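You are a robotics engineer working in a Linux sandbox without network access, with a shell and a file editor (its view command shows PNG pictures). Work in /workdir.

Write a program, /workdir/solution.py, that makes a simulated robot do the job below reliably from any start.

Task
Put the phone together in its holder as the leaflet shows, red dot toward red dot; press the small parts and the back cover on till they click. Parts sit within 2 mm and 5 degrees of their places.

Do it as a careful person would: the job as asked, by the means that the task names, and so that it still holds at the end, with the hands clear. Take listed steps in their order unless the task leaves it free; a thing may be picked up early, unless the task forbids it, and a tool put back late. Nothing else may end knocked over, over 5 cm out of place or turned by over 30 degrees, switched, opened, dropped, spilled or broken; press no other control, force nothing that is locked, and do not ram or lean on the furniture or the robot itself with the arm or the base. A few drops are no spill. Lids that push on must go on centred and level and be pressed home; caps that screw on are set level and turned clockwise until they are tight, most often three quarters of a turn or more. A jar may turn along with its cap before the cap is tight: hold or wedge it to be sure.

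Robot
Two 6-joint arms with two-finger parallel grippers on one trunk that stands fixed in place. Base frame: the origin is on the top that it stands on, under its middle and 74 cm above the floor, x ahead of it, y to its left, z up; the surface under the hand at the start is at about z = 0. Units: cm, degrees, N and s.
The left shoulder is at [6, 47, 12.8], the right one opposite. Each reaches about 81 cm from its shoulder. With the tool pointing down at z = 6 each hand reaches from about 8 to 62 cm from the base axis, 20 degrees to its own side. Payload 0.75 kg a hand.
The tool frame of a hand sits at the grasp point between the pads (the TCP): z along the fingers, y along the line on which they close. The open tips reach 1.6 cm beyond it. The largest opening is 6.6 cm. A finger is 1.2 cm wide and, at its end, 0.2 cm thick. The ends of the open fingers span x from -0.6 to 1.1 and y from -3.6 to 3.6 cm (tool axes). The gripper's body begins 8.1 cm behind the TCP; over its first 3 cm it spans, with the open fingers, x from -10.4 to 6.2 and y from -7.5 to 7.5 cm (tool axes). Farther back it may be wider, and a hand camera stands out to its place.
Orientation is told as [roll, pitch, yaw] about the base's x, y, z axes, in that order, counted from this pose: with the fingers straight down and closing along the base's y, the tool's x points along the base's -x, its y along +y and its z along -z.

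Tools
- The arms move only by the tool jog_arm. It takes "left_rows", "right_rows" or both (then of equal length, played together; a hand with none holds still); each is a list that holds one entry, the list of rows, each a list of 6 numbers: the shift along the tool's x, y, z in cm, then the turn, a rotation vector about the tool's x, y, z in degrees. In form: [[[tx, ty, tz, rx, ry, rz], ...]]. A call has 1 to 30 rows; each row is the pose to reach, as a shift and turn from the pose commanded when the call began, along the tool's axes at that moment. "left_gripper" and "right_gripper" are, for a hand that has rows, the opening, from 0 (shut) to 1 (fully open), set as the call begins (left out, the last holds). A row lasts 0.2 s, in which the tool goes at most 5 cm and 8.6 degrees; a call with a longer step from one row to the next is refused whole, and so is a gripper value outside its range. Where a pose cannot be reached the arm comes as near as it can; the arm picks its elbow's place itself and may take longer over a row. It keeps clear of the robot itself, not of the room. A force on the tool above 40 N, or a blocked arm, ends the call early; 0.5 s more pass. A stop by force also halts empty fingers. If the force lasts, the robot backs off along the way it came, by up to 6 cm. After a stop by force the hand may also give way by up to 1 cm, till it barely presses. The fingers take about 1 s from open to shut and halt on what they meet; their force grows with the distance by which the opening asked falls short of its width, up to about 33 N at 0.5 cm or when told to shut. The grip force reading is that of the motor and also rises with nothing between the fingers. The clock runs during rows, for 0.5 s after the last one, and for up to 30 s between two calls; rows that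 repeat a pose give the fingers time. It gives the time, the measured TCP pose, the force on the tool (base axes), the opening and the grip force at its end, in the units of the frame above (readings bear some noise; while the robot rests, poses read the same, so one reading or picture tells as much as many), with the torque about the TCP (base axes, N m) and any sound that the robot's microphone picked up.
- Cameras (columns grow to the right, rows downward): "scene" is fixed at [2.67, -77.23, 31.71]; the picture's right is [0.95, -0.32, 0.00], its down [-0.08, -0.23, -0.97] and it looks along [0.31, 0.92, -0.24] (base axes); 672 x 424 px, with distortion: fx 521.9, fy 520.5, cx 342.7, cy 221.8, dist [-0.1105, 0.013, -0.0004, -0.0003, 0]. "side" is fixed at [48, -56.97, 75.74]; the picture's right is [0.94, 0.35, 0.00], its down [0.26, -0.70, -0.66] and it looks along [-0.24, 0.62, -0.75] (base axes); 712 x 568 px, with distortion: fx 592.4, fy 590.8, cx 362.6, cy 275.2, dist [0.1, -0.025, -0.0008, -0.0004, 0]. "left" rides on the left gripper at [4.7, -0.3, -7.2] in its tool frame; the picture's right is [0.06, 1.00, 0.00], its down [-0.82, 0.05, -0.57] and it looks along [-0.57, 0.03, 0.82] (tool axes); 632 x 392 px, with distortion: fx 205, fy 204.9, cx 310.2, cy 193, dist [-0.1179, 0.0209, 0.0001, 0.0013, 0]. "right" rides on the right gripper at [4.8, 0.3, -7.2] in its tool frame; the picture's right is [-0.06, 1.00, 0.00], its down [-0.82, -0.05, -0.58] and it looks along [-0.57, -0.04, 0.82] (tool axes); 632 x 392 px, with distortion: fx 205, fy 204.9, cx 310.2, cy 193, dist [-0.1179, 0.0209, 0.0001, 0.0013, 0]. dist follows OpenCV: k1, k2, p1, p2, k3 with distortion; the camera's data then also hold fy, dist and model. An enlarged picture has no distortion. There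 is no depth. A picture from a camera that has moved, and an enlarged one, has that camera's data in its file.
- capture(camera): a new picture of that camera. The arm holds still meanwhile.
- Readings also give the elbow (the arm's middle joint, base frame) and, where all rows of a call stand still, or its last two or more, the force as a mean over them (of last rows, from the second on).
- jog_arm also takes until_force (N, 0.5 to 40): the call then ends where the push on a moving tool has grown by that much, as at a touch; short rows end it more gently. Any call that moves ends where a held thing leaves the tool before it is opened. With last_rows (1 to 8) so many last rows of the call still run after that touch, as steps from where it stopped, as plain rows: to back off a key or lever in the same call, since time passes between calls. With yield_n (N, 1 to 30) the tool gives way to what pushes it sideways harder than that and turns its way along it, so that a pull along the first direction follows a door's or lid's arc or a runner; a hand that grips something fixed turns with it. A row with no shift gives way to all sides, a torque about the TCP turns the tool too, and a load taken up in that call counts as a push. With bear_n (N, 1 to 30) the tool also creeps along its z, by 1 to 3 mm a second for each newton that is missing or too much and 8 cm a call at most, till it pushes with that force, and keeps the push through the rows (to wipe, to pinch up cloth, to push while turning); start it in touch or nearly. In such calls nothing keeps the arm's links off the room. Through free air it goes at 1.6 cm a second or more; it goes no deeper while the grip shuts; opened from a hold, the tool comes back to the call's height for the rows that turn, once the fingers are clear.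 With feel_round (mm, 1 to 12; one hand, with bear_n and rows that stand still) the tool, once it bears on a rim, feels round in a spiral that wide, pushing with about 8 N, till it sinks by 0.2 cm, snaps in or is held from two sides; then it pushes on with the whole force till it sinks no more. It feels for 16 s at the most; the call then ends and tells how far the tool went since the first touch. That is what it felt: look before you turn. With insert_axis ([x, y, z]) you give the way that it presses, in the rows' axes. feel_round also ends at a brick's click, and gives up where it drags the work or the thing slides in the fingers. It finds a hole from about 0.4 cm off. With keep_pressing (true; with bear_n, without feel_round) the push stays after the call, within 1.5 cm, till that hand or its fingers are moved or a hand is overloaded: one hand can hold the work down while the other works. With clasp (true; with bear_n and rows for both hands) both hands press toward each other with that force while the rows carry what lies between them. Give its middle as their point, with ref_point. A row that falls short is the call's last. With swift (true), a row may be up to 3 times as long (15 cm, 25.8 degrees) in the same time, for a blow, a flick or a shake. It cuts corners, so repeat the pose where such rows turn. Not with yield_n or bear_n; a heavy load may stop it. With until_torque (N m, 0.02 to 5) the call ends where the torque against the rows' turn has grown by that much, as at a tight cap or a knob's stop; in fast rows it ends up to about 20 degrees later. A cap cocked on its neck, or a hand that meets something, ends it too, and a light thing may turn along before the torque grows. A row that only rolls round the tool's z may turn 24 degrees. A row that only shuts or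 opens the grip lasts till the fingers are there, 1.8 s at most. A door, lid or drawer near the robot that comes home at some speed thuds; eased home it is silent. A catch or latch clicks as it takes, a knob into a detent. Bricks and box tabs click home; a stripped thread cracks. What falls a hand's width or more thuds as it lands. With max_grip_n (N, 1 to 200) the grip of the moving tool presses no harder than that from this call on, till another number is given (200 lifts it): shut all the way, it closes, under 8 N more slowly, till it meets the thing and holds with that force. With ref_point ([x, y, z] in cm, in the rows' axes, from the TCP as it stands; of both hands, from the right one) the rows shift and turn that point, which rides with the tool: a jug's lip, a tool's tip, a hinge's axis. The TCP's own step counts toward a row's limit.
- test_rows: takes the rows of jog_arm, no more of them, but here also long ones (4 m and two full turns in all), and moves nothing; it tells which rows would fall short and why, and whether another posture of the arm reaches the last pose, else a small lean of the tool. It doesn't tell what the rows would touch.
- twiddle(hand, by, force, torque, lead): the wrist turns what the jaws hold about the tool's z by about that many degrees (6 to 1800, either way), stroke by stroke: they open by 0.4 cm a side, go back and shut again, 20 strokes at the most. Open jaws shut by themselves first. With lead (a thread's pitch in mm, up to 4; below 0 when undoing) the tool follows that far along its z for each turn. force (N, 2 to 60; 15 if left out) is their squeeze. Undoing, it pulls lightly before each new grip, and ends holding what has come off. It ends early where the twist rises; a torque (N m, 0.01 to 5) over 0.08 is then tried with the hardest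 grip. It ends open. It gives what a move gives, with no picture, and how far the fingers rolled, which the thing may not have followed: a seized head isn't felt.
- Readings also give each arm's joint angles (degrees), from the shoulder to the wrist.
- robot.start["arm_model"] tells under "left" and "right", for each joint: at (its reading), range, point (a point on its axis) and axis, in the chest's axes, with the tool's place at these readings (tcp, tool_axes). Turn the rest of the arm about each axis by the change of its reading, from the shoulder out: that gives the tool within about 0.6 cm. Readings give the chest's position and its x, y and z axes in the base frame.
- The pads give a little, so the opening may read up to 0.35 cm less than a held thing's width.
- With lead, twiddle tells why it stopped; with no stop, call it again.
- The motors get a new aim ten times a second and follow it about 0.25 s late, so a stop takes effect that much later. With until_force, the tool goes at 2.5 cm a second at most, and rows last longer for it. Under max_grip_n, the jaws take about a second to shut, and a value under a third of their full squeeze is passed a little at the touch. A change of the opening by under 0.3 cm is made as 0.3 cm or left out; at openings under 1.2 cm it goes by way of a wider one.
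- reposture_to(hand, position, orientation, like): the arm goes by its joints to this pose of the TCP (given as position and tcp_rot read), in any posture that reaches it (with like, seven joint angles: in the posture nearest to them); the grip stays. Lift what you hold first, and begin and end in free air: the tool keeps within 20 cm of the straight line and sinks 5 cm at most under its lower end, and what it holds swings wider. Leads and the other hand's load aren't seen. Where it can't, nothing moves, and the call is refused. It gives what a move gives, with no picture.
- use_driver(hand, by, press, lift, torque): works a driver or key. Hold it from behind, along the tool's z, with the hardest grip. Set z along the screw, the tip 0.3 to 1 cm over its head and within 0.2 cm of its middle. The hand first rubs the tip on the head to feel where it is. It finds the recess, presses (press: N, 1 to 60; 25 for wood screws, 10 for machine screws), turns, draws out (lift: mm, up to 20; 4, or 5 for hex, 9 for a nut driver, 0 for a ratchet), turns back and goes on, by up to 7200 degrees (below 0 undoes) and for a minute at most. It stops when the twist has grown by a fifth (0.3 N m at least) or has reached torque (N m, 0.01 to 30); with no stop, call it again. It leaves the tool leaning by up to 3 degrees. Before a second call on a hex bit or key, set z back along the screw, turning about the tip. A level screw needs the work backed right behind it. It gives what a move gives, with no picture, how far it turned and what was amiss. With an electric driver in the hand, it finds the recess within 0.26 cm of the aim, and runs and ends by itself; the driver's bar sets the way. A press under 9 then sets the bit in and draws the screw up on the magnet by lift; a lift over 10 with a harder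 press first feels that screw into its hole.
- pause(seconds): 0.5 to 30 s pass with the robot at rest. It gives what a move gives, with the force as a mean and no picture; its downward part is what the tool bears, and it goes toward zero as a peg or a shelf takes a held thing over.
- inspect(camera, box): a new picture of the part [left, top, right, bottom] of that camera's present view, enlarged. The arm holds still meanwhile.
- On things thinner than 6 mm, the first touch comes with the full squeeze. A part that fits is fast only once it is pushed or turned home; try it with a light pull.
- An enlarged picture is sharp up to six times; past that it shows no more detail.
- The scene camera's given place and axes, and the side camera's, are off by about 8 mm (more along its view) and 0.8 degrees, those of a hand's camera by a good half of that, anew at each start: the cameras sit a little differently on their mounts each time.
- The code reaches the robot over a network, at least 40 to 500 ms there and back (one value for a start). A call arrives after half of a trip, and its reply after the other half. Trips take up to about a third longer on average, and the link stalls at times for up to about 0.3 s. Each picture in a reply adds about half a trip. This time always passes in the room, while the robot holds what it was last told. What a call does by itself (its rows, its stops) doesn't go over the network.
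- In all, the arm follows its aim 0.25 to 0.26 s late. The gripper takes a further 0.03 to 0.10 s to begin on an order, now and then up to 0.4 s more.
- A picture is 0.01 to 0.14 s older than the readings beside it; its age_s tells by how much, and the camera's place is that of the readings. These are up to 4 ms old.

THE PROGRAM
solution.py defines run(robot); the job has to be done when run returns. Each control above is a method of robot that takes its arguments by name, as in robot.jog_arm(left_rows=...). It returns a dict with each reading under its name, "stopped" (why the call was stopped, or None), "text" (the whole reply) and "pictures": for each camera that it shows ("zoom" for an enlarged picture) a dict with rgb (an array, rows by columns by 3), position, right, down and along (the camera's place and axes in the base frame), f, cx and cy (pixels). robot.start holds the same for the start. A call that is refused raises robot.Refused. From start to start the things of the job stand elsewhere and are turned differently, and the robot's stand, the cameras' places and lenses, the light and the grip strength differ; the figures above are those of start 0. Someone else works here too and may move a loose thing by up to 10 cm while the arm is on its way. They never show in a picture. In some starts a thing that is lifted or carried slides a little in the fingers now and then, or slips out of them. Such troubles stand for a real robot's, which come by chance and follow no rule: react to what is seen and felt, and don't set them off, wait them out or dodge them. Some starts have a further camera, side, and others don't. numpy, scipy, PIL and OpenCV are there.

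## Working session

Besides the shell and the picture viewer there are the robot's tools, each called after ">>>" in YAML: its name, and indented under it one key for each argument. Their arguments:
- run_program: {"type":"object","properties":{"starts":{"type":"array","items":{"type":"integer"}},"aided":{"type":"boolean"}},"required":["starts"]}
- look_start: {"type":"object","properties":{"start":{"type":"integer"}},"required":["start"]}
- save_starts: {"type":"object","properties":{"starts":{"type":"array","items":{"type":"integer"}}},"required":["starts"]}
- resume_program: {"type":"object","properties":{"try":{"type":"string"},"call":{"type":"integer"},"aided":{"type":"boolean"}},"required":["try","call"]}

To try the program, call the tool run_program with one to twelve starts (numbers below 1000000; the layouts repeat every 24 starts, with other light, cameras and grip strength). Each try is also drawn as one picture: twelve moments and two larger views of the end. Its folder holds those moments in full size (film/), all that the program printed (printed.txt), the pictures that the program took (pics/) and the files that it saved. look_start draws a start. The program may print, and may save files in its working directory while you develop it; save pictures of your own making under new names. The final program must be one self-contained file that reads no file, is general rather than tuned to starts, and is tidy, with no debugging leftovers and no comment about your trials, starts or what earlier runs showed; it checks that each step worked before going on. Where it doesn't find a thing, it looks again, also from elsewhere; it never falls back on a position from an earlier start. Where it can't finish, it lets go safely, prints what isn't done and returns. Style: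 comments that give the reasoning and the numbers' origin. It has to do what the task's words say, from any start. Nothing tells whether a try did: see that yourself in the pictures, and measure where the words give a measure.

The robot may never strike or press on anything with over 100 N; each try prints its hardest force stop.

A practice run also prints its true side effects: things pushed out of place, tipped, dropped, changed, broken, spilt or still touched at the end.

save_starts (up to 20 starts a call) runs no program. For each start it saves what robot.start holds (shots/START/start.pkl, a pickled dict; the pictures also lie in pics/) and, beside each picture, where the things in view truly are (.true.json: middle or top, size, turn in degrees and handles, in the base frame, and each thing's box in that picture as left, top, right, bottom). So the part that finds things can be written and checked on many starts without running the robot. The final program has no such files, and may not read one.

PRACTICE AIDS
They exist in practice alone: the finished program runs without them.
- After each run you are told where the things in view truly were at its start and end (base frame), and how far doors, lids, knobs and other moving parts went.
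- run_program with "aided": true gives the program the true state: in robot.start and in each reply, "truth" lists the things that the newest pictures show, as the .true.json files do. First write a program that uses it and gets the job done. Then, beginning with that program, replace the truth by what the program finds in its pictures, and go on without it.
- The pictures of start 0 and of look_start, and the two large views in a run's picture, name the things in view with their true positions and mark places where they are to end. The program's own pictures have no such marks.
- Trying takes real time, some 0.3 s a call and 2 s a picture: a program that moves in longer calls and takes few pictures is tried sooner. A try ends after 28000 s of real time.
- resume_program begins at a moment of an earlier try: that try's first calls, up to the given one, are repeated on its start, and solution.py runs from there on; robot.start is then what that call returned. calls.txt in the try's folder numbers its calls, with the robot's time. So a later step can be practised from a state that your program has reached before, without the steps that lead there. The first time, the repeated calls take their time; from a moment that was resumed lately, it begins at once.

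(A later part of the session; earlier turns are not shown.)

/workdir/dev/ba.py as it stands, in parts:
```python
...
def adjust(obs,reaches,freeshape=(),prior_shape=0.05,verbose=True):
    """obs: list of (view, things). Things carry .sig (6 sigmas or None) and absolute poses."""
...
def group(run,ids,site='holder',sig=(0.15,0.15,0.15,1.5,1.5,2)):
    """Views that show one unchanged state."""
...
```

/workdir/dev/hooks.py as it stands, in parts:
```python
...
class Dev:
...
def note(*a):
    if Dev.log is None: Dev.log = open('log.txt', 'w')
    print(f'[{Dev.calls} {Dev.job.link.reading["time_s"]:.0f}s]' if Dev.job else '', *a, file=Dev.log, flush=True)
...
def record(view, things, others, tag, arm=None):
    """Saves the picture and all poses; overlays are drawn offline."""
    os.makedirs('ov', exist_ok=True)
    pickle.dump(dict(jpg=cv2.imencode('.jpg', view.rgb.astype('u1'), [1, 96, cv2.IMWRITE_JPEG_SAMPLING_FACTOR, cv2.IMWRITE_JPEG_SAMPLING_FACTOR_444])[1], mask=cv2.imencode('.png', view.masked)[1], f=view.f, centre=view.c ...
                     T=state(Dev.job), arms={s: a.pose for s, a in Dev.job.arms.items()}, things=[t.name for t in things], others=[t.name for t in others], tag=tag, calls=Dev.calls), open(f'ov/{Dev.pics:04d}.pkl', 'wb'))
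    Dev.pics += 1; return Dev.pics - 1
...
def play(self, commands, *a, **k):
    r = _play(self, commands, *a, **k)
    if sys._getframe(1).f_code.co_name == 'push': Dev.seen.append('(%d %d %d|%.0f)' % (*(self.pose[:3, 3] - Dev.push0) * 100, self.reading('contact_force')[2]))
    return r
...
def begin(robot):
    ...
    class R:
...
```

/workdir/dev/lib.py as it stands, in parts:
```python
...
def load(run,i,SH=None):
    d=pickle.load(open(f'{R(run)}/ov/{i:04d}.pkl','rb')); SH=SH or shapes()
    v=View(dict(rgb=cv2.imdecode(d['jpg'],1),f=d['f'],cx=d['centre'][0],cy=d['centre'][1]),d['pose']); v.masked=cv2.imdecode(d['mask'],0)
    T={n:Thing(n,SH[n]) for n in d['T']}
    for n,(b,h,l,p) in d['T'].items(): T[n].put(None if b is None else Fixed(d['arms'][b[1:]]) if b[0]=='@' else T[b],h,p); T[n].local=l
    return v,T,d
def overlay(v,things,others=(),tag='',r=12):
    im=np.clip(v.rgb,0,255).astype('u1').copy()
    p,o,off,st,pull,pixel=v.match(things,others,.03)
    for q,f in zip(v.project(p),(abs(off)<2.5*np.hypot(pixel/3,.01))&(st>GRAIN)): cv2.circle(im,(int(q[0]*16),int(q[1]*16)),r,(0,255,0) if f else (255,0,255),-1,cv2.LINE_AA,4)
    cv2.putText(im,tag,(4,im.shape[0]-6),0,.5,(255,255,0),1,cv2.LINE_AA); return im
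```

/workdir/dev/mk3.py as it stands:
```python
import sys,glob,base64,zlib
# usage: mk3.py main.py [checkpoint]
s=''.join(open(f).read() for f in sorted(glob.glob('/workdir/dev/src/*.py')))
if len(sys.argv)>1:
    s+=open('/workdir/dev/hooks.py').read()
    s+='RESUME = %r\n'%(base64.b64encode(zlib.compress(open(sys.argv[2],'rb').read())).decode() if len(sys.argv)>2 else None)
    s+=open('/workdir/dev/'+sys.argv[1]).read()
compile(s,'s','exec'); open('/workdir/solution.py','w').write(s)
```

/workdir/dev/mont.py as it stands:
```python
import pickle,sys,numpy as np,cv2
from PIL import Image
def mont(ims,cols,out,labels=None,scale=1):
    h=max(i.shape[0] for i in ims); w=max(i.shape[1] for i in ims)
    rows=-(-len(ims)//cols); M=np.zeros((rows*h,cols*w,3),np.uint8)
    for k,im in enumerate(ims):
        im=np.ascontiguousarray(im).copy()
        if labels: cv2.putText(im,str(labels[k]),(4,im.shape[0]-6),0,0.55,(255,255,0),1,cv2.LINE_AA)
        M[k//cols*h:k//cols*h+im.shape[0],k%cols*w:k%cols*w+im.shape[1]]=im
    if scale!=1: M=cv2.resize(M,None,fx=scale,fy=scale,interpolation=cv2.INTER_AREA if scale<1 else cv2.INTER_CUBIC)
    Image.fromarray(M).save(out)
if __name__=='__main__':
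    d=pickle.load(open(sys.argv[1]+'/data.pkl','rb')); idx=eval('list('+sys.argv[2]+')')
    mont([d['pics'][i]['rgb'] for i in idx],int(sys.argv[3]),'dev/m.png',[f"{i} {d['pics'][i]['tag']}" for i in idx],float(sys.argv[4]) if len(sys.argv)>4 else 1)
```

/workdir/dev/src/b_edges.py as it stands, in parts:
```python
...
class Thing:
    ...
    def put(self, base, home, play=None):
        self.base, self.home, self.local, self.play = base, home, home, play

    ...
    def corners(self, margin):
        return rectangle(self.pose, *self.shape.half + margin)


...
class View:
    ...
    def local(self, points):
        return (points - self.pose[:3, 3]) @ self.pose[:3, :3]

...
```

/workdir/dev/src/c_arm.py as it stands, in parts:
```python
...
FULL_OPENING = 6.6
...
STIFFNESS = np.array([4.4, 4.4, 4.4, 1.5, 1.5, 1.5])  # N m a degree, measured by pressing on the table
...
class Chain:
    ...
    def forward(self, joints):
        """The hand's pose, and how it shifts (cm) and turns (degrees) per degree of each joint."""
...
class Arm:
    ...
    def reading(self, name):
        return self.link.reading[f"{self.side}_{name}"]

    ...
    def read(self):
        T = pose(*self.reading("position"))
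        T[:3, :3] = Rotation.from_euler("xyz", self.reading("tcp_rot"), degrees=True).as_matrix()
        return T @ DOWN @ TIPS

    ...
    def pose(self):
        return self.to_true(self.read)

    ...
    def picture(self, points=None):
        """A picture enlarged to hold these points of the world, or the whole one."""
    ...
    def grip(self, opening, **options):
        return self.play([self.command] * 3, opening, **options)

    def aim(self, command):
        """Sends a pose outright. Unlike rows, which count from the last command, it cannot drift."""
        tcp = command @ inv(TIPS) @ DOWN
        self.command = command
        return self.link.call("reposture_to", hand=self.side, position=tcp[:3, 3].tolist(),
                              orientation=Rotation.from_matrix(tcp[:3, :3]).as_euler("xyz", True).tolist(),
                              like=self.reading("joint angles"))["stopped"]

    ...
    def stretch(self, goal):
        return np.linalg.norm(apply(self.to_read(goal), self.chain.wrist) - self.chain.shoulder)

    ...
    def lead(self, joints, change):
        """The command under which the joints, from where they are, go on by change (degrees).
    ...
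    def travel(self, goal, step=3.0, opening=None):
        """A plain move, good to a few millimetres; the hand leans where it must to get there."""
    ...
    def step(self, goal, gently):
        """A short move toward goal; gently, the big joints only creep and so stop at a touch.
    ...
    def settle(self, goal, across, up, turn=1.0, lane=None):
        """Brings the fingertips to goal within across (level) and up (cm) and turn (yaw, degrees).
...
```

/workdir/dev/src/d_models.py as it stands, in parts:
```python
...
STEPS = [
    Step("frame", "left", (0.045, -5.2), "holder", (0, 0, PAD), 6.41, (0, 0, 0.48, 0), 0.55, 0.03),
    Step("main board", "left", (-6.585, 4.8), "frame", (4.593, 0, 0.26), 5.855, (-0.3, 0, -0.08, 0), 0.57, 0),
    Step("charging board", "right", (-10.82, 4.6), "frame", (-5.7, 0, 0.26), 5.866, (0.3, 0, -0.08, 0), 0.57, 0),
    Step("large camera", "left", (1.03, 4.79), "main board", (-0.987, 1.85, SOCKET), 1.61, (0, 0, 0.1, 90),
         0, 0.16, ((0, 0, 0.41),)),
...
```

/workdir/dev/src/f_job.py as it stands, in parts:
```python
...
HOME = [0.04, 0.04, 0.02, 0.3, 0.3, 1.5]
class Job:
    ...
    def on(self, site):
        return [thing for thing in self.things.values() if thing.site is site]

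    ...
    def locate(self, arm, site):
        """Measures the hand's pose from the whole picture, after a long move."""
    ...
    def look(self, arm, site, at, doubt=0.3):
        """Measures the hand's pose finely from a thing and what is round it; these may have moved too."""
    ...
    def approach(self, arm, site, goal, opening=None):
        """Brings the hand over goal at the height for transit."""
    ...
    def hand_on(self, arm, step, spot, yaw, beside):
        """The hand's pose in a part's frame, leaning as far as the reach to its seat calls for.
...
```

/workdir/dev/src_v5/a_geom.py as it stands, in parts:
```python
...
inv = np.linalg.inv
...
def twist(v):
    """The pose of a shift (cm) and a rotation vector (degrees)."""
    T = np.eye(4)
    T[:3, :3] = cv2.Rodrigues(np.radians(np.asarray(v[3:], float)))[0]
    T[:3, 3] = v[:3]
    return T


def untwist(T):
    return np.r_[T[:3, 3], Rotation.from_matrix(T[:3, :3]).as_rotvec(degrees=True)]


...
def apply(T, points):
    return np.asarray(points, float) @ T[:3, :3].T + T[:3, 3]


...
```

```bash
cd /workdir/dev; cat > r2.py <<'E'
def run(robot):
    job=begin(robot); h=job.holder; F=job.things['frame'].pose; part=job.things['loudspeaker']; step=STEPS[7]
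    a,b=job.arms['right'],job.arms['left']
    job.approach(b,h,F@pose(-12,0,4,0),FULL_OPENING)
    for turn,dx,z,lean in ((0,5,3,10),(30,5,3,20),(45,4,2.5,35)):
        b.travel(part.pose@pose(0,0,0,turn)@pose(-dx,0,z)@twist([0,0,0,0,-lean,0]),1.5); job.locate(b,h)
    job.look(b,h,part)
    def shots(tag):
        for arm in (a,b): note('shot',tag,record(arm.picture(part.corners(1.6)),job.on(h),[],tag),a.pose[:3,3],a.reading('contact_force'))
    hand=job.hand_on(a,step,step.presses[0],0,0)
    a.travel(pose(z=1.2)@part.pose@hand,1); job.look(a,h,part); shots('free')
    goal=part.pose@hand; a.grip(0,max_grip_n=15); a.settle(pose(z=0.5)@goal,0.1,0.15); a.settle(pose(z=0.12)@goal,0.07,0.08,lane=0.1)
    shots('free'); joints=a.joints; share=-np.degrees(a.chain.forward(joints)[1][2])/100/STIFFNESS
    for f in (1,2.5,4,5.5,7,8.5,10,11.5,13,14.5,16,18):
        st=a.play([a.chain.forward(a.lead(joints,f*share))[0]]*3)
        shots('f%.1f'%f)
        if job.link.clicks: break
    a.travel(pose(z=2)@goal,0.7); a.grip(FULL_OPENING); shots('after')
E
python3 mk3.py r2.py ../runs/054_start0/cp_784.pkl
```

```text
(no output)
```

>>> resume_program:
  try: "054_start0"
  call: 784

```text
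start 0: the program crashed; ended at 1357 s after 25 calls; force stops 0; side effects: none; picture: runs/074_start0/film.png
truly, at the start (base frame, cm): phone frame middle [28.1, 29.3, 1.8], turned -79.0 degrees; main board middle [36.6, 37.7, 1.5], turned -79.0 degrees; charging board middle [33.8, -10.2, 1.6], turned -84.0 degrees; phone battery middle [25.6, -30.5, 1.6], turned -84.0 degrees; large camera middle [38.1, 30.3, 1.6], turned -79.0 degrees; small camera middle [39.1, 24.8, 1.6], turned -79.0 degrees; loudspeaker middle [32.0, -15.8, 1.6], turned -84.0 degrees; vibration motor middle [36.8, -15.3, 1.6], turned -84.0 degrees; board shield middle [37.8, -25.9, 1.4], turned -84.0 degrees; connector strip middle [33.0, -26.3, 1.3], turned -84.0 degrees; back cover middle [24.2, -16.8, 1.5], turned -84.0 degrees; blue parts board middle [30.3, -21.4, 0.7], turned -84.0 degrees; blue parts board middle [33.2, 30.4, 0.7], turned -79.0 degrees; leaflet middle [62.0, 4.0, 13.3], turned -87.0 degrees
truly, at the end (base frame, cm): phone frame middle [28.9, 8.5, 2.4], turned -90.0 degrees; main board middle [28.9, 3.8, 2.4], turned -90.0 degrees; charging board middle [28.9, 14.1, 2.4], turned -90.0 degrees; phone battery middle [25.5, -30.5, 1.6], turned -84.0 degrees; large camera middle [30.7, 4.8, 2.6], turned -88.0 degrees; small camera middle [30.7, 2.9, 2.6], turned -90.0 degrees; loudspeaker middle [27.5, 14.0, 2.7], turned -90.0 degrees; vibration motor middle [30.5, 14.0, 2.5], turned -90.0 degrees; board shield middle [27.3, 4.2, 2.5], turned -90.0 degrees; connector strip middle [33.0, -26.4, 1.3], turned -85.0 degrees; back cover middle [24.2, -16.8, 1.5], turned -84.0 degrees; blue parts board middle [33.2, 30.4, 0.7], turned -79.0 degrees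; leaflet middle [62.0, 4.0, 13.3], turned -87.0 degrees; blue parts board middle [30.3, -21.4, 0.7], turned -84.0 degrees
Traceback (most recent call last):
  File "solution.py", line 1136, in run
    goal=part.pose@hand; a.grip(0,max_grip_n=15); a.settle(pose(z=0.5)@goal,0.1,0.15); a.settle(pose(z=0.12)@goal,0.07,0.08,lane=0.1)
                                                  ~~~~~~~~^^^^^^^^^^^^^^^^^^^^^^^^^^^
  File "solution.py", line 1072, in g
    c = Dev.calls; r = f(self, *a, **k); after(self, r, Dev.calls - c, *a, **k); return r
                       ~^^^^^^^^^^^^^^^
  File "solution.py", line 627, in settle
    self.step(goal, bool(lane))
    ~~~~~~~~~^^^^^^^^^^^^^^^^^^
  File "solution.py", line 604, in step
    return self.aim(self.chain.forward(aim)[0])
           ~~~~~~~~^^^^^^^^^^^^^^^^^^^^^^^^^^^^
  File "solution.py", line 516, in aim
    return self.link.call("reposture_to", hand=self.side, position=tcp[:3, 3].tolist(),
           ~~~~~~~~~~~~~~^^^^^^^^^^^^^^^^^^^^^^^^^^^^^^^^^^^^^^^^^^^^^^^^^^^^^^^^^^^^^^
  File "solution.py", line 1052, in call
    try: r = _call(self, control, **k)
             ~~~~~^^^^^^^^^^^^^^^^^^^^
  File "solution.py", line 374, in call
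    reply = getattr(self.robot, control)(**arguments)
Refused: it found no way there; nothing moved
```

```bash
cd /workdir/dev; grep -E "shot|REPLY|locate" ../runs/074_start0/log.txt | grep -v "None \['heard', 'pictures'\]" | cut -c1-200
```

```text
[791 1324s]   locate left holder True 0 share 0.72 shift [-0.14  0.21 -0.49] turn [ 2.37 -3.52 -3.15]
[794 1328s]   locate left holder True 1 share 0.40 shift [-0.3  -0.11 -0.34] turn [ 2.34 -3.94 -3.24]
[797 1332s]   locate left holder True 2 share 0.37 shift [-0.57 -0.74 -0.24] turn [ 2.11 -4.44 -3.96]
[804 1349s] shot free 5 [29.07 13.92  4.39] [1.1, -7.0, -0.5]
[805 1349s] shot free 6 [29.07 13.92  4.39] [1.1, -7.0, -0.5]
```

```bash
cd /workdir/dev; python3 - <<'E'
s=open('r2.py').read()
s=s.replace("job.things['loudspeaker']; step=STEPS[7]","job.things['shield']; step=STEPS[5]")
s=s.replace("F@pose(-12,0,4,0)","F@pose(-7,0,4,0)")
s=s.replace("((0,5,3,10),(30,5,3,20),(45,4,2.5,35))","((0,6,3,10),(30,6,3,20),(50,7,3,30),(60,8,2.5,40))")
s=s.replace("b.travel(part.pose@pose(0,0,0,turn)","b.travel(part.pose@pose(-2,1,0,turn)")
open('r2.py','w').write(s)
E
python3 mk3.py r2.py ../runs/054_start0/cp_604.pkl
```

```text
(no output)
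```

>>> resume_program:
  try: "054_start0"
  call: 604

```text
start 0: the program ran to its end; ended at 1083 s after 86 calls; force stops 0; side effects: none; picture: runs/075_start0/film.png
truly, at the start (base frame, cm): phone frame middle [28.1, 29.3, 1.8], turned -79.0 degrees; main board middle [36.6, 37.7, 1.5], turned -79.0 degrees; charging board middle [33.8, -10.2, 1.6], turned -84.0 degrees; phone battery middle [25.6, -30.5, 1.6], turned -84.0 degrees; large camera middle [38.1, 30.3, 1.6], turned -79.0 degrees; small camera middle [39.1, 24.8, 1.6], turned -79.0 degrees; loudspeaker middle [32.0, -15.8, 1.6], turned -84.0 degrees; vibration motor middle [36.8, -15.3, 1.6], turned -84.0 degrees; board shield middle [37.8, -25.9, 1.4], turned -84.0 degrees; connector strip middle [33.0, -26.3, 1.3], turned -84.0 degrees; back cover middle [24.2, -16.8, 1.5], turned -84.0 degrees; blue parts board middle [30.3, -21.4, 0.7], turned -84.0 degrees; blue parts board middle [33.2, 30.4, 0.7], turned -79.0 degrees; leaflet middle [62.0, 4.0, 13.3], turned -87.0 degrees
truly, at the end (base frame, cm): phone frame middle [28.9, 8.5, 2.4], turned -90.0 degrees; main board middle [28.9, 3.8, 2.4], turned -90.0 degrees; charging board middle [28.9, 14.1, 2.4], turned -90.0 degrees; phone battery middle [25.6, -30.5, 1.6], turned -84.0 degrees; large camera middle [30.7, 4.8, 2.6], turned -88.0 degrees; small camera middle [30.7, 2.9, 2.6], turned -90.0 degrees; loudspeaker middle [31.9, -15.8, 1.6], turned -84.0 degrees; vibration motor middle [36.7, -15.4, 1.6], turned -84.0 degrees; board shield middle [27.3, 4.2, 2.5], turned -90.0 degrees; connector strip middle [33.0, -26.4, 1.3], turned -84.0 degrees; back cover middle [24.2, -16.8, 1.5], turned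 -84.0 degrees; blue parts board middle [33.2, 30.4, 0.7], turned -79.0 degrees; blue parts board middle [30.3, -21.4, 0.7], turned -84.0 degrees; leaflet middle [62.0, 4.0, 13.3], turned -87.0 degrees
```

```bash
cd /workdir/dev; grep -E "shot|REPLY|locate" ../runs/075_start0/log.txt | grep -v "None \['heard', 'pictures'\]" | cut -c1-200
```

```text
[611 993s]   locate left holder True 0 share 0.76 shift [ 0.1   0.18 -0.54] turn [ 1.98 -3.69 -3.04]
[614 997s]   locate left holder True 1 share 0.77 shift [-0.09 -0.17 -0.42] turn [ 1.64 -4.35 -3.47]
[617 1001s]   locate left holder True 2 share 0.76 shift [-0.25 -0.68 -0.11] turn [ 1.57 -4.15 -3.78]
[620 1004s]   locate left holder True 3 share 0.35 shift [-0.5  -1.13  0.15] turn [ 1.81 -3.33 -3.95]
[627 1020s] shot free 6 [27.63  4.18  3.76] [-2.7, -6.9, 0.4]
[628 1020s] shot free 7 [27.63  4.18  3.76] [-2.7, -6.9, 0.4]
[640 1040s] shot free 8 [27.52  4.43  2.9 ] [0.4, -0.2, 0.6]
[641 1040s] shot free 9 [27.52  4.43  2.9 ] [0.4, -0.2, 0.6]
[644 1043s] shot f1.0 10 [27.52  4.45  2.75] [0.0, -0.3, 1.3]
[645 1043s] shot f1.0 11 [27.52  4.45  2.75] [0.0, -0.3, 1.3]
[648 1046s] shot f2.5 12 [27.52  4.42  2.7 ] [-2.1, -3.1, 4.2]
[649 1046s] shot f2.5 13 [27.52  4.42  2.7 ] [-2.1, -3.1, 4.2]
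[652 1050s] shot f4.0 14 [27.52  4.4   2.68] [-0.7, -2.3, 5.2]
[653 1050s] shot f4.0 15 [27.52  4.4   2.68] [-0.7, -2.3, 5.2]
[656 1053s] shot f5.5 16 [27.53  4.44  2.66] [1.9, 3.5, 9.8]
[657 1053s] shot f5.5 17 [27.53  4.44  2.66] [1.9, 3.5, 9.8]
[660 1056s] shot f7.0 18 [27.48  4.32  2.68] [-1.3, -2.6, 7.7]
[661 1056s] shot f7.0 19 [27.48  4.32  2.68] [-1.3, -2.6, 7.7]
[664 1059s] shot f8.5 20 [27.49  4.36  2.65] [1.9, 4.2, 11.4]
[665 1059s] shot f8.5 21 [27.49  4.36  2.65] [1.9, 4.2, 11.4]
[668 1062s] shot f10.0 22 [27.48  4.33  2.65] [-1.1, -0.1, 11.8]
[669 1062s] shot f10.0 23 [27.48  4.33  2.65] [-1.1, -0.1, 11.8]
[672 1066s] shot f11.5 24 [27.47  4.32  2.64] [-0.2, 1.4, 13.9]
[673 1066s] shot f11.5 25 [27.47  4.32  2.64] [-0.2, 1.4, 13.9]
[676 1069s] shot f13.0 26 [27.46  4.3   2.64] [-0.6, -2.1, 14.0]
[677 1069s] shot f13.0 27 [27.46  4.3   2.64] [-0.6, -2.1, 14.0]
[680 1072s] shot f14.5 28 [27.51  4.36  2.64] [-0.3, 0.6, 15.7]
[681 1072s] shot f14.5 29 [27.51  4.36  2.64] [-0.3, 0.6, 15.7]
[682 1074s]    REPLY jog_arm None ['heard: snap']
[684 1075s] shot f16.0 30 [27.51  4.39  2.59] [-0.7, -2.5, 16.2]
[685 1075s] shot f16.0 31 [27.51  4.39  2.59] [-0.7, -2.5, 16.2]
[689 1082s] shot after 32 [27.54  4.59  4.77] [1.1, 2.8, -0.2]
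[690 1082s] shot after 33 [27.54  4.59  4.77] [1.1, 2.8, -0.2]
```

```bash
cd /workdir/dev; cat > b2.py <<'E'
from ba import *
from mont import mont
ims=[];poses=None
for i in range(6,34,2):
    obs=group('075',[i,i+1]); T={t.name:t for t in obs[0][1]}
    for n,t in T.items(): t.sig=(.03,.03,.01,.1,.1,.5) if n not in('holder',) else None
    S=T['shield']; S.sig=(.1,.1,.1,2,2,2)
    F=T['frame']; F.local=F.local@pose(z=0.058)
    for n,z in (('main board',.05),('charging board',.05)): T[n].local=T[n].local@pose(z=z)
    if poses is not None: obs[1][0].pose=poses
    st=adjust(obs,(.5,.4,.3,.2,.15,.12,.1,.07,.05,.04,.03,.03),verbose=False); poses=obs[1][0].pose
    L=inv(T['main board'].pose)@S.pose
    d=pickle.load(open(f"{R('075')}/ov/{i:04d}.pkl",'rb'))
    print(i,d['tag'],untwist(L),'share %.2f'%np.vstack([v for k,v in st.items() if k[0]=='shield'])[:,1].mean())
    if i in (6,12,28,32): ims.append(overlay(obs[1][0],obs[1][1]))
mont(ims,2,'m.png',None,1.2)
E
python3 b2.py
```

```text
6 free [-0.291 -1.587  0.359  0.1   -0.323 -0.162] share 0.93
8 free [-0.277 -1.591  0.354  0.247 -0.41  -0.042] share 0.88
10 f1.0 [-0.278 -1.593  0.35   0.777 -0.614  0.025] share 0.82
12 f2.5 [-0.264 -1.593  0.345  0.726 -0.387 -0.045] share 0.82
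14 f4.0 [-0.25  -1.6    0.34   0.701 -0.385  0.126] share 0.83
16 f5.5 [-0.277 -1.59   0.327  0.565 -0.185 -0.001] share 0.80
18 f7.0 [-0.232 -1.614  0.333  0.284 -0.029  0.601] share 0.72
20 f8.5 [-0.255 -1.604  0.32   0.196  0.182  0.459] share 0.73
22 f10.0 [-0.238 -1.617  0.316  0.448 -0.162  0.634] share 0.76
24 f11.5 [-0.234 -1.619  0.309  0.501 -0.226  0.807] share 0.77
26 f13.0 [-0.225 -1.629  0.303  0.506 -0.224  0.948] share 0.76
28 f14.5 [-0.233 -1.602  0.29   0.74  -0.146  0.583] share 0.73
30 f16.0 [-0.284 -1.6    0.235  0.043 -0.07   1.075] share 0.75
32 after [-0.315 -1.614  0.251 -0.241  0.064  0.249] share 0.95
```

View /workdir/dev/m.png

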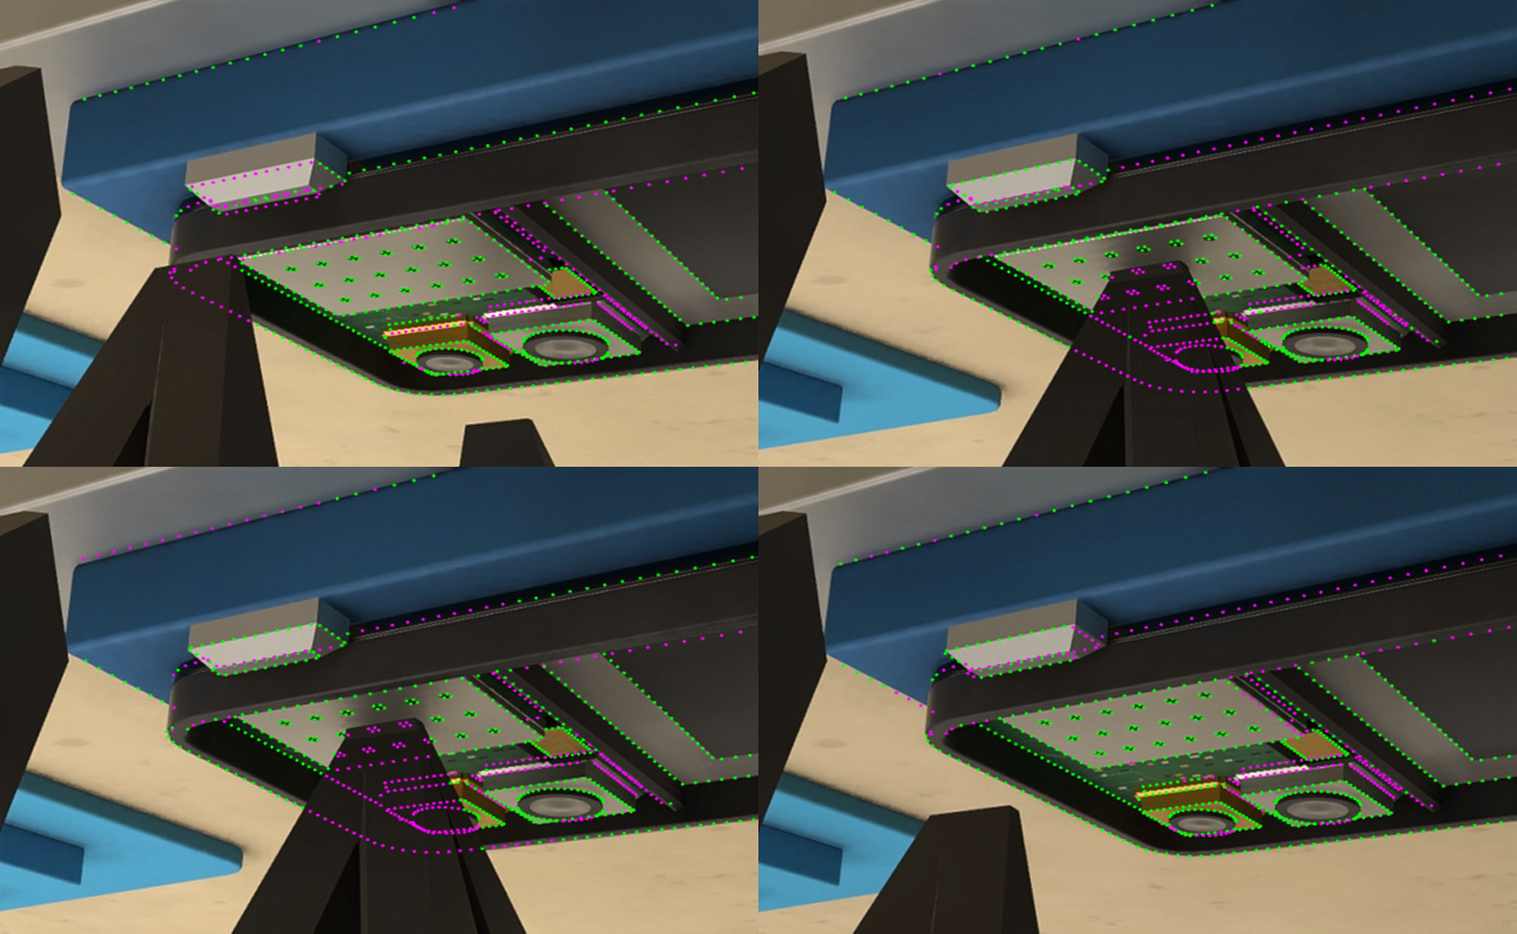

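```bash
cd /workdir/dev; cat > r2.py <<'E'
def run(robot):
    job=begin(robot); h=job.holder; F=job.things['frame'].pose; part=job.things['connector strip']; step=STEPS[9]
    a,b=job.arms['right'],job.arms['left']
    part.put(job.things['frame'],pose(-1.09,0.29,0.73),HOME)
    job.approach(b,h,F@pose(-4.06,0,4,0),FULL_OPENING)
    for turn,dx,z,lean in ((0,1,3,10),(40,1,3,15),(70,2,3,25),(70,4,3,35),(70,6,2.5,40)):
        b.travel(part.pose@pose(-1,0,0,turn)@pose(-dx,0,z)@twist([0,0,0,0,-lean,0]),1.5); job.locate(b,h)
    job.look(b,h,part)
    def shots(tag):
        for arm in (a,b): note('shot',tag,record(arm.picture(part.corners(0.6)),job.on(h),[],tag),a.pose[:3,3],a.reading('contact_force'))
    for x in (4.06,4.16,3.96):
        hand=pose(x,0,0.038,180)@twist([0,0,0,0,-6,0])@pose(0.6)
        note('hand',hand[:3,3],a.stretch(part.pose@hand),apply(hand,[[.6,0,0],[-.6,0,0]]))
        a.travel(pose(z=3)@part.pose@hand,2); a.aim(a.command); job.locate(a,h); a.travel(pose(z=1.2)@part.pose@hand,1); job.look(a,h,part)
        goal=part.pose@hand; a.grip(0,max_grip_n=15); a.settle(pose(z=0.5)@goal,0.1,0.15); job.look(a,h,part,0.1); a.settle(pose(z=0.08)@goal,0.04,0.06,lane=0.05)
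        shots('free'); joints=a.joints; share=-np.degrees(a.chain.forward(joints)[1][2])/100/STIFFNESS
        for f in (0.5,1,2,4,7,10,14,18,24):
            st=a.play([a.chain.forward(a.lead(joints,f*share))[0]]*3)
            low=apply(inv(F)@a.pose,[[.6,0,0],[-.6,0,0]]); note('  f',f,low[low[:,2].argmin()].round(3),a.reading('contact_force'),st)
            shots('f%.1f'%f)
            if st or job.link.clicks: break
        a.travel(pose(z=2)@goal,0.7); a.grip(FULL_OPENING); shots('after')
        if job.link.clicks: break
E
python3 mk3.py r2.py ../runs/063_start0/cp_1034.pkl
```

```text
(no output)
```

>>> resume_program:
  try: "063_start0"
  call: 1034

```text
start 0: the program ran to its end; ended at 1913 s after 224 calls; force stops 0; side effects: none; picture: runs/076_start0/film.png
truly, at the start (base frame, cm): phone frame middle [28.1, 29.3, 1.8], turned -79.0 degrees; main board middle [36.6, 37.7, 1.5], turned -79.0 degrees; charging board middle [33.8, -10.2, 1.6], turned -84.0 degrees; phone battery middle [25.6, -30.5, 1.6], turned -84.0 degrees; large camera middle [38.1, 30.3, 1.6], turned -79.0 degrees; small camera middle [39.1, 24.8, 1.6], turned -79.0 degrees; loudspeaker middle [32.0, -15.8, 1.6], turned -84.0 degrees; vibration motor middle [36.8, -15.3, 1.6], turned -84.0 degrees; board shield middle [37.8, -25.9, 1.4], turned -84.0 degrees; connector strip middle [33.0, -26.3, 1.3], turned -84.0 degrees; back cover middle [24.2, -16.8, 1.5], turned -84.0 degrees; blue parts board middle [30.3, -21.4, 0.7], turned -84.0 degrees; blue parts board middle [33.2, 30.4, 0.7], turned -79.0 degrees; leaflet middle [62.0, 4.0, 13.3], turned -87.0 degrees
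truly, at the end (base frame, cm): phone frame middle [28.9, 8.5, 2.4], turned -90.0 degrees; main board middle [28.9, 3.8, 2.4], turned -90.0 degrees; charging board middle [28.9, 14.1, 2.4], turned -90.0 degrees; phone battery middle [28.9, 9.5, 2.5], turned -90.0 degrees; large camera middle [30.7, 4.8, 2.6], turned -88.0 degrees; small camera middle [30.7, 2.9, 2.6], turned -90.0 degrees; loudspeaker middle [27.5, 14.0, 2.5], turned -90.0 degrees; vibration motor middle [30.5, 14.0, 2.5], turned -90.0 degrees; board shield middle [27.3, 4.2, 2.5], turned -90.0 degrees; connector strip middle [28.7, 9.5, 2.7], turned -84.0 degrees; back cover middle [24.1, -16.8, 1.5], turned -85.0 degrees; blue parts board middle [33.2, 30.4, 0.7], turned -79.0 degrees; blue parts board middle [30.2, -21.5, 0.7], turned -85.0 degrees; leaflet middle [62.0, 4.0, 13.3], turned -87.0 degrees
```

```bash
cd /workdir/dev; grep -E "hand|  f |REPLY|shot (free|after)" -A0 ../runs/076_start0/log.txt | grep -v -E "None \['heard', 'pictures'\]|^--" | cut -c1-160
```

```text
[1053 1694s] hand [3.46 0.   0.1 ] 57.378782421567884 [[2.87 0.   0.16]
[1073 1722s] shot free 9 [29.31  6.41  2.93] [0.8, 1.2, 0.9]
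[1074 1722s] shot free 10 [29.31  6.41  2.93] [0.8, 1.2, 0.9]
[1075 1724s]   f 0.5 [2.92 0.27 0.82] [1.9, 3.4, 2.0] None
[1079 1727s]   f 1 [2.93 0.25 0.74] [1.5, 1.1, 4.8] None
[1083 1730s]   f 2 [2.94 0.25 0.74] [0.1, 0.6, 4.2] None
[1087 1733s]   f 4 [2.96 0.23 0.74] [-1.2, -1.6, 6.0] None
[1091 1736s]   f 7 [2.96 0.23 0.69] [-2.8, -1.7, 8.7] None
[1095 1740s]   f 10 [2.97 0.23 0.69] [-2.9, -3.6, 10.9] None
[1099 1743s]   f 14 [2.97 0.23 0.67] [-1.4, -3.3, 16.6] None
[1103 1746s]   f 18 [2.96 0.25 0.66] [1.1, 2.7, 20.7] None
[1107 1749s]   f 24 [2.95 0.26 0.65] [1.5, 0.7, 26.3] None
[1114 1758s] shot after 29 [29.2   6.35  5.05] [-1.4, -1.3, -2.1]
[1115 1758s] shot after 30 [29.2   6.35  5.05] [-1.4, -1.3, -2.1]
[1115 1758s] hand [3.56 0.   0.1 ] 57.07673445658006 [[2.97 0.   0.16]
[1145 1804s] shot free 34 [29.28  6.31  2.87] [1.4, 2.2, -0.1]
[1146 1804s] shot free 35 [29.28  6.31  2.87] [1.4, 2.2, -0.1]
[1147 1806s]   f 0.5 [3.09 0.21 0.8 ] [-0.4, -1.9, -0.5] None
[1151 1808s]   f 1 [3.05 0.18 0.68] [2.1, 4.1, 7.7] None
[1155 1812s]   f 2 [3.03 0.2  0.68] [-0.8, 0.3, 5.2] None
[1159 1815s]   f 4 [3.03 0.2  0.68] [1.2, 2.4, 8.5] None
[1163 1818s]   f 7 [3.05 0.19 0.67] [2.9, 4.5, 12.3] None
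[1167 1821s]   f 10 [3.06 0.19 0.67] [0.8, 1.4, 12.6] None
[1171 1824s]   f 14 [3.08 0.18 0.66] [-0.5, -0.7, 15.3] None
[1175 1828s]   f 18 [3.08 0.19 0.65] [0.4, 1.6, 20.8] None
[1179 1831s]   f 24 [3.09 0.19 0.64] [1.4, 5.8, 27.1] None
[1186 1839s] shot after 54 [29.21  6.05  4.64] [-0.7, -1.6, -2.0]
[1187 1839s] shot after 55 [29.21  6.05  4.64] [-0.7, -1.6, -2.0]
[1187 1839s] hand [3.36 0.   0.1 ] 57.23087170278359 [[2.77 0.   0.16]
[1216 1876s] shot free 59 [29.24  6.39  2.87] [0.9, 0.8, 1.0]
[1217 1876s] shot free 60 [29.24  6.39  2.87] [0.9, 0.8, 1.0]
[1218 1878s]   f 0.5 [3.08 0.16 0.81] [-2.8, -4.2, -0.1] None
[1222 1881s]   f 1 [3.01 0.17 0.69] [0.8, 2.7, 3.8] None
[1226 1884s]   f 2 [3.04 0.16 0.69] [-0.6, -1.4, 3.3] None
[1230 1887s]   f 4 [3.05 0.16 0.68] [0.1, 1.7, 7.5] None
[1234 1890s]   f 7 [3.05 0.16 0.68] [-1.8, -3.8, 8.6] None
[1238 1894s]   f 10 [3.06 0.15 0.67] [0.2, 0.7, 11.7] None
[1242 1897s]   f 14 [3.07 0.15 0.67] [-1.0, -3.1, 14.7] None
[1246 1900s]   f 18 [3.06 0.16 0.66] [1.5, 2.6, 21.0] None
[1250 1903s]   f 24 [3.06 0.17 0.65] [-1.6, -0.3, 24.2] None
[1257 1912s] shot after 79 [29.3   6.57  4.83] [2.6, 6.4, -0.1]
[1258 1912s] shot after 80 [29.3   6.57  4.83] [2.6, 6.4, -0.1]
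```

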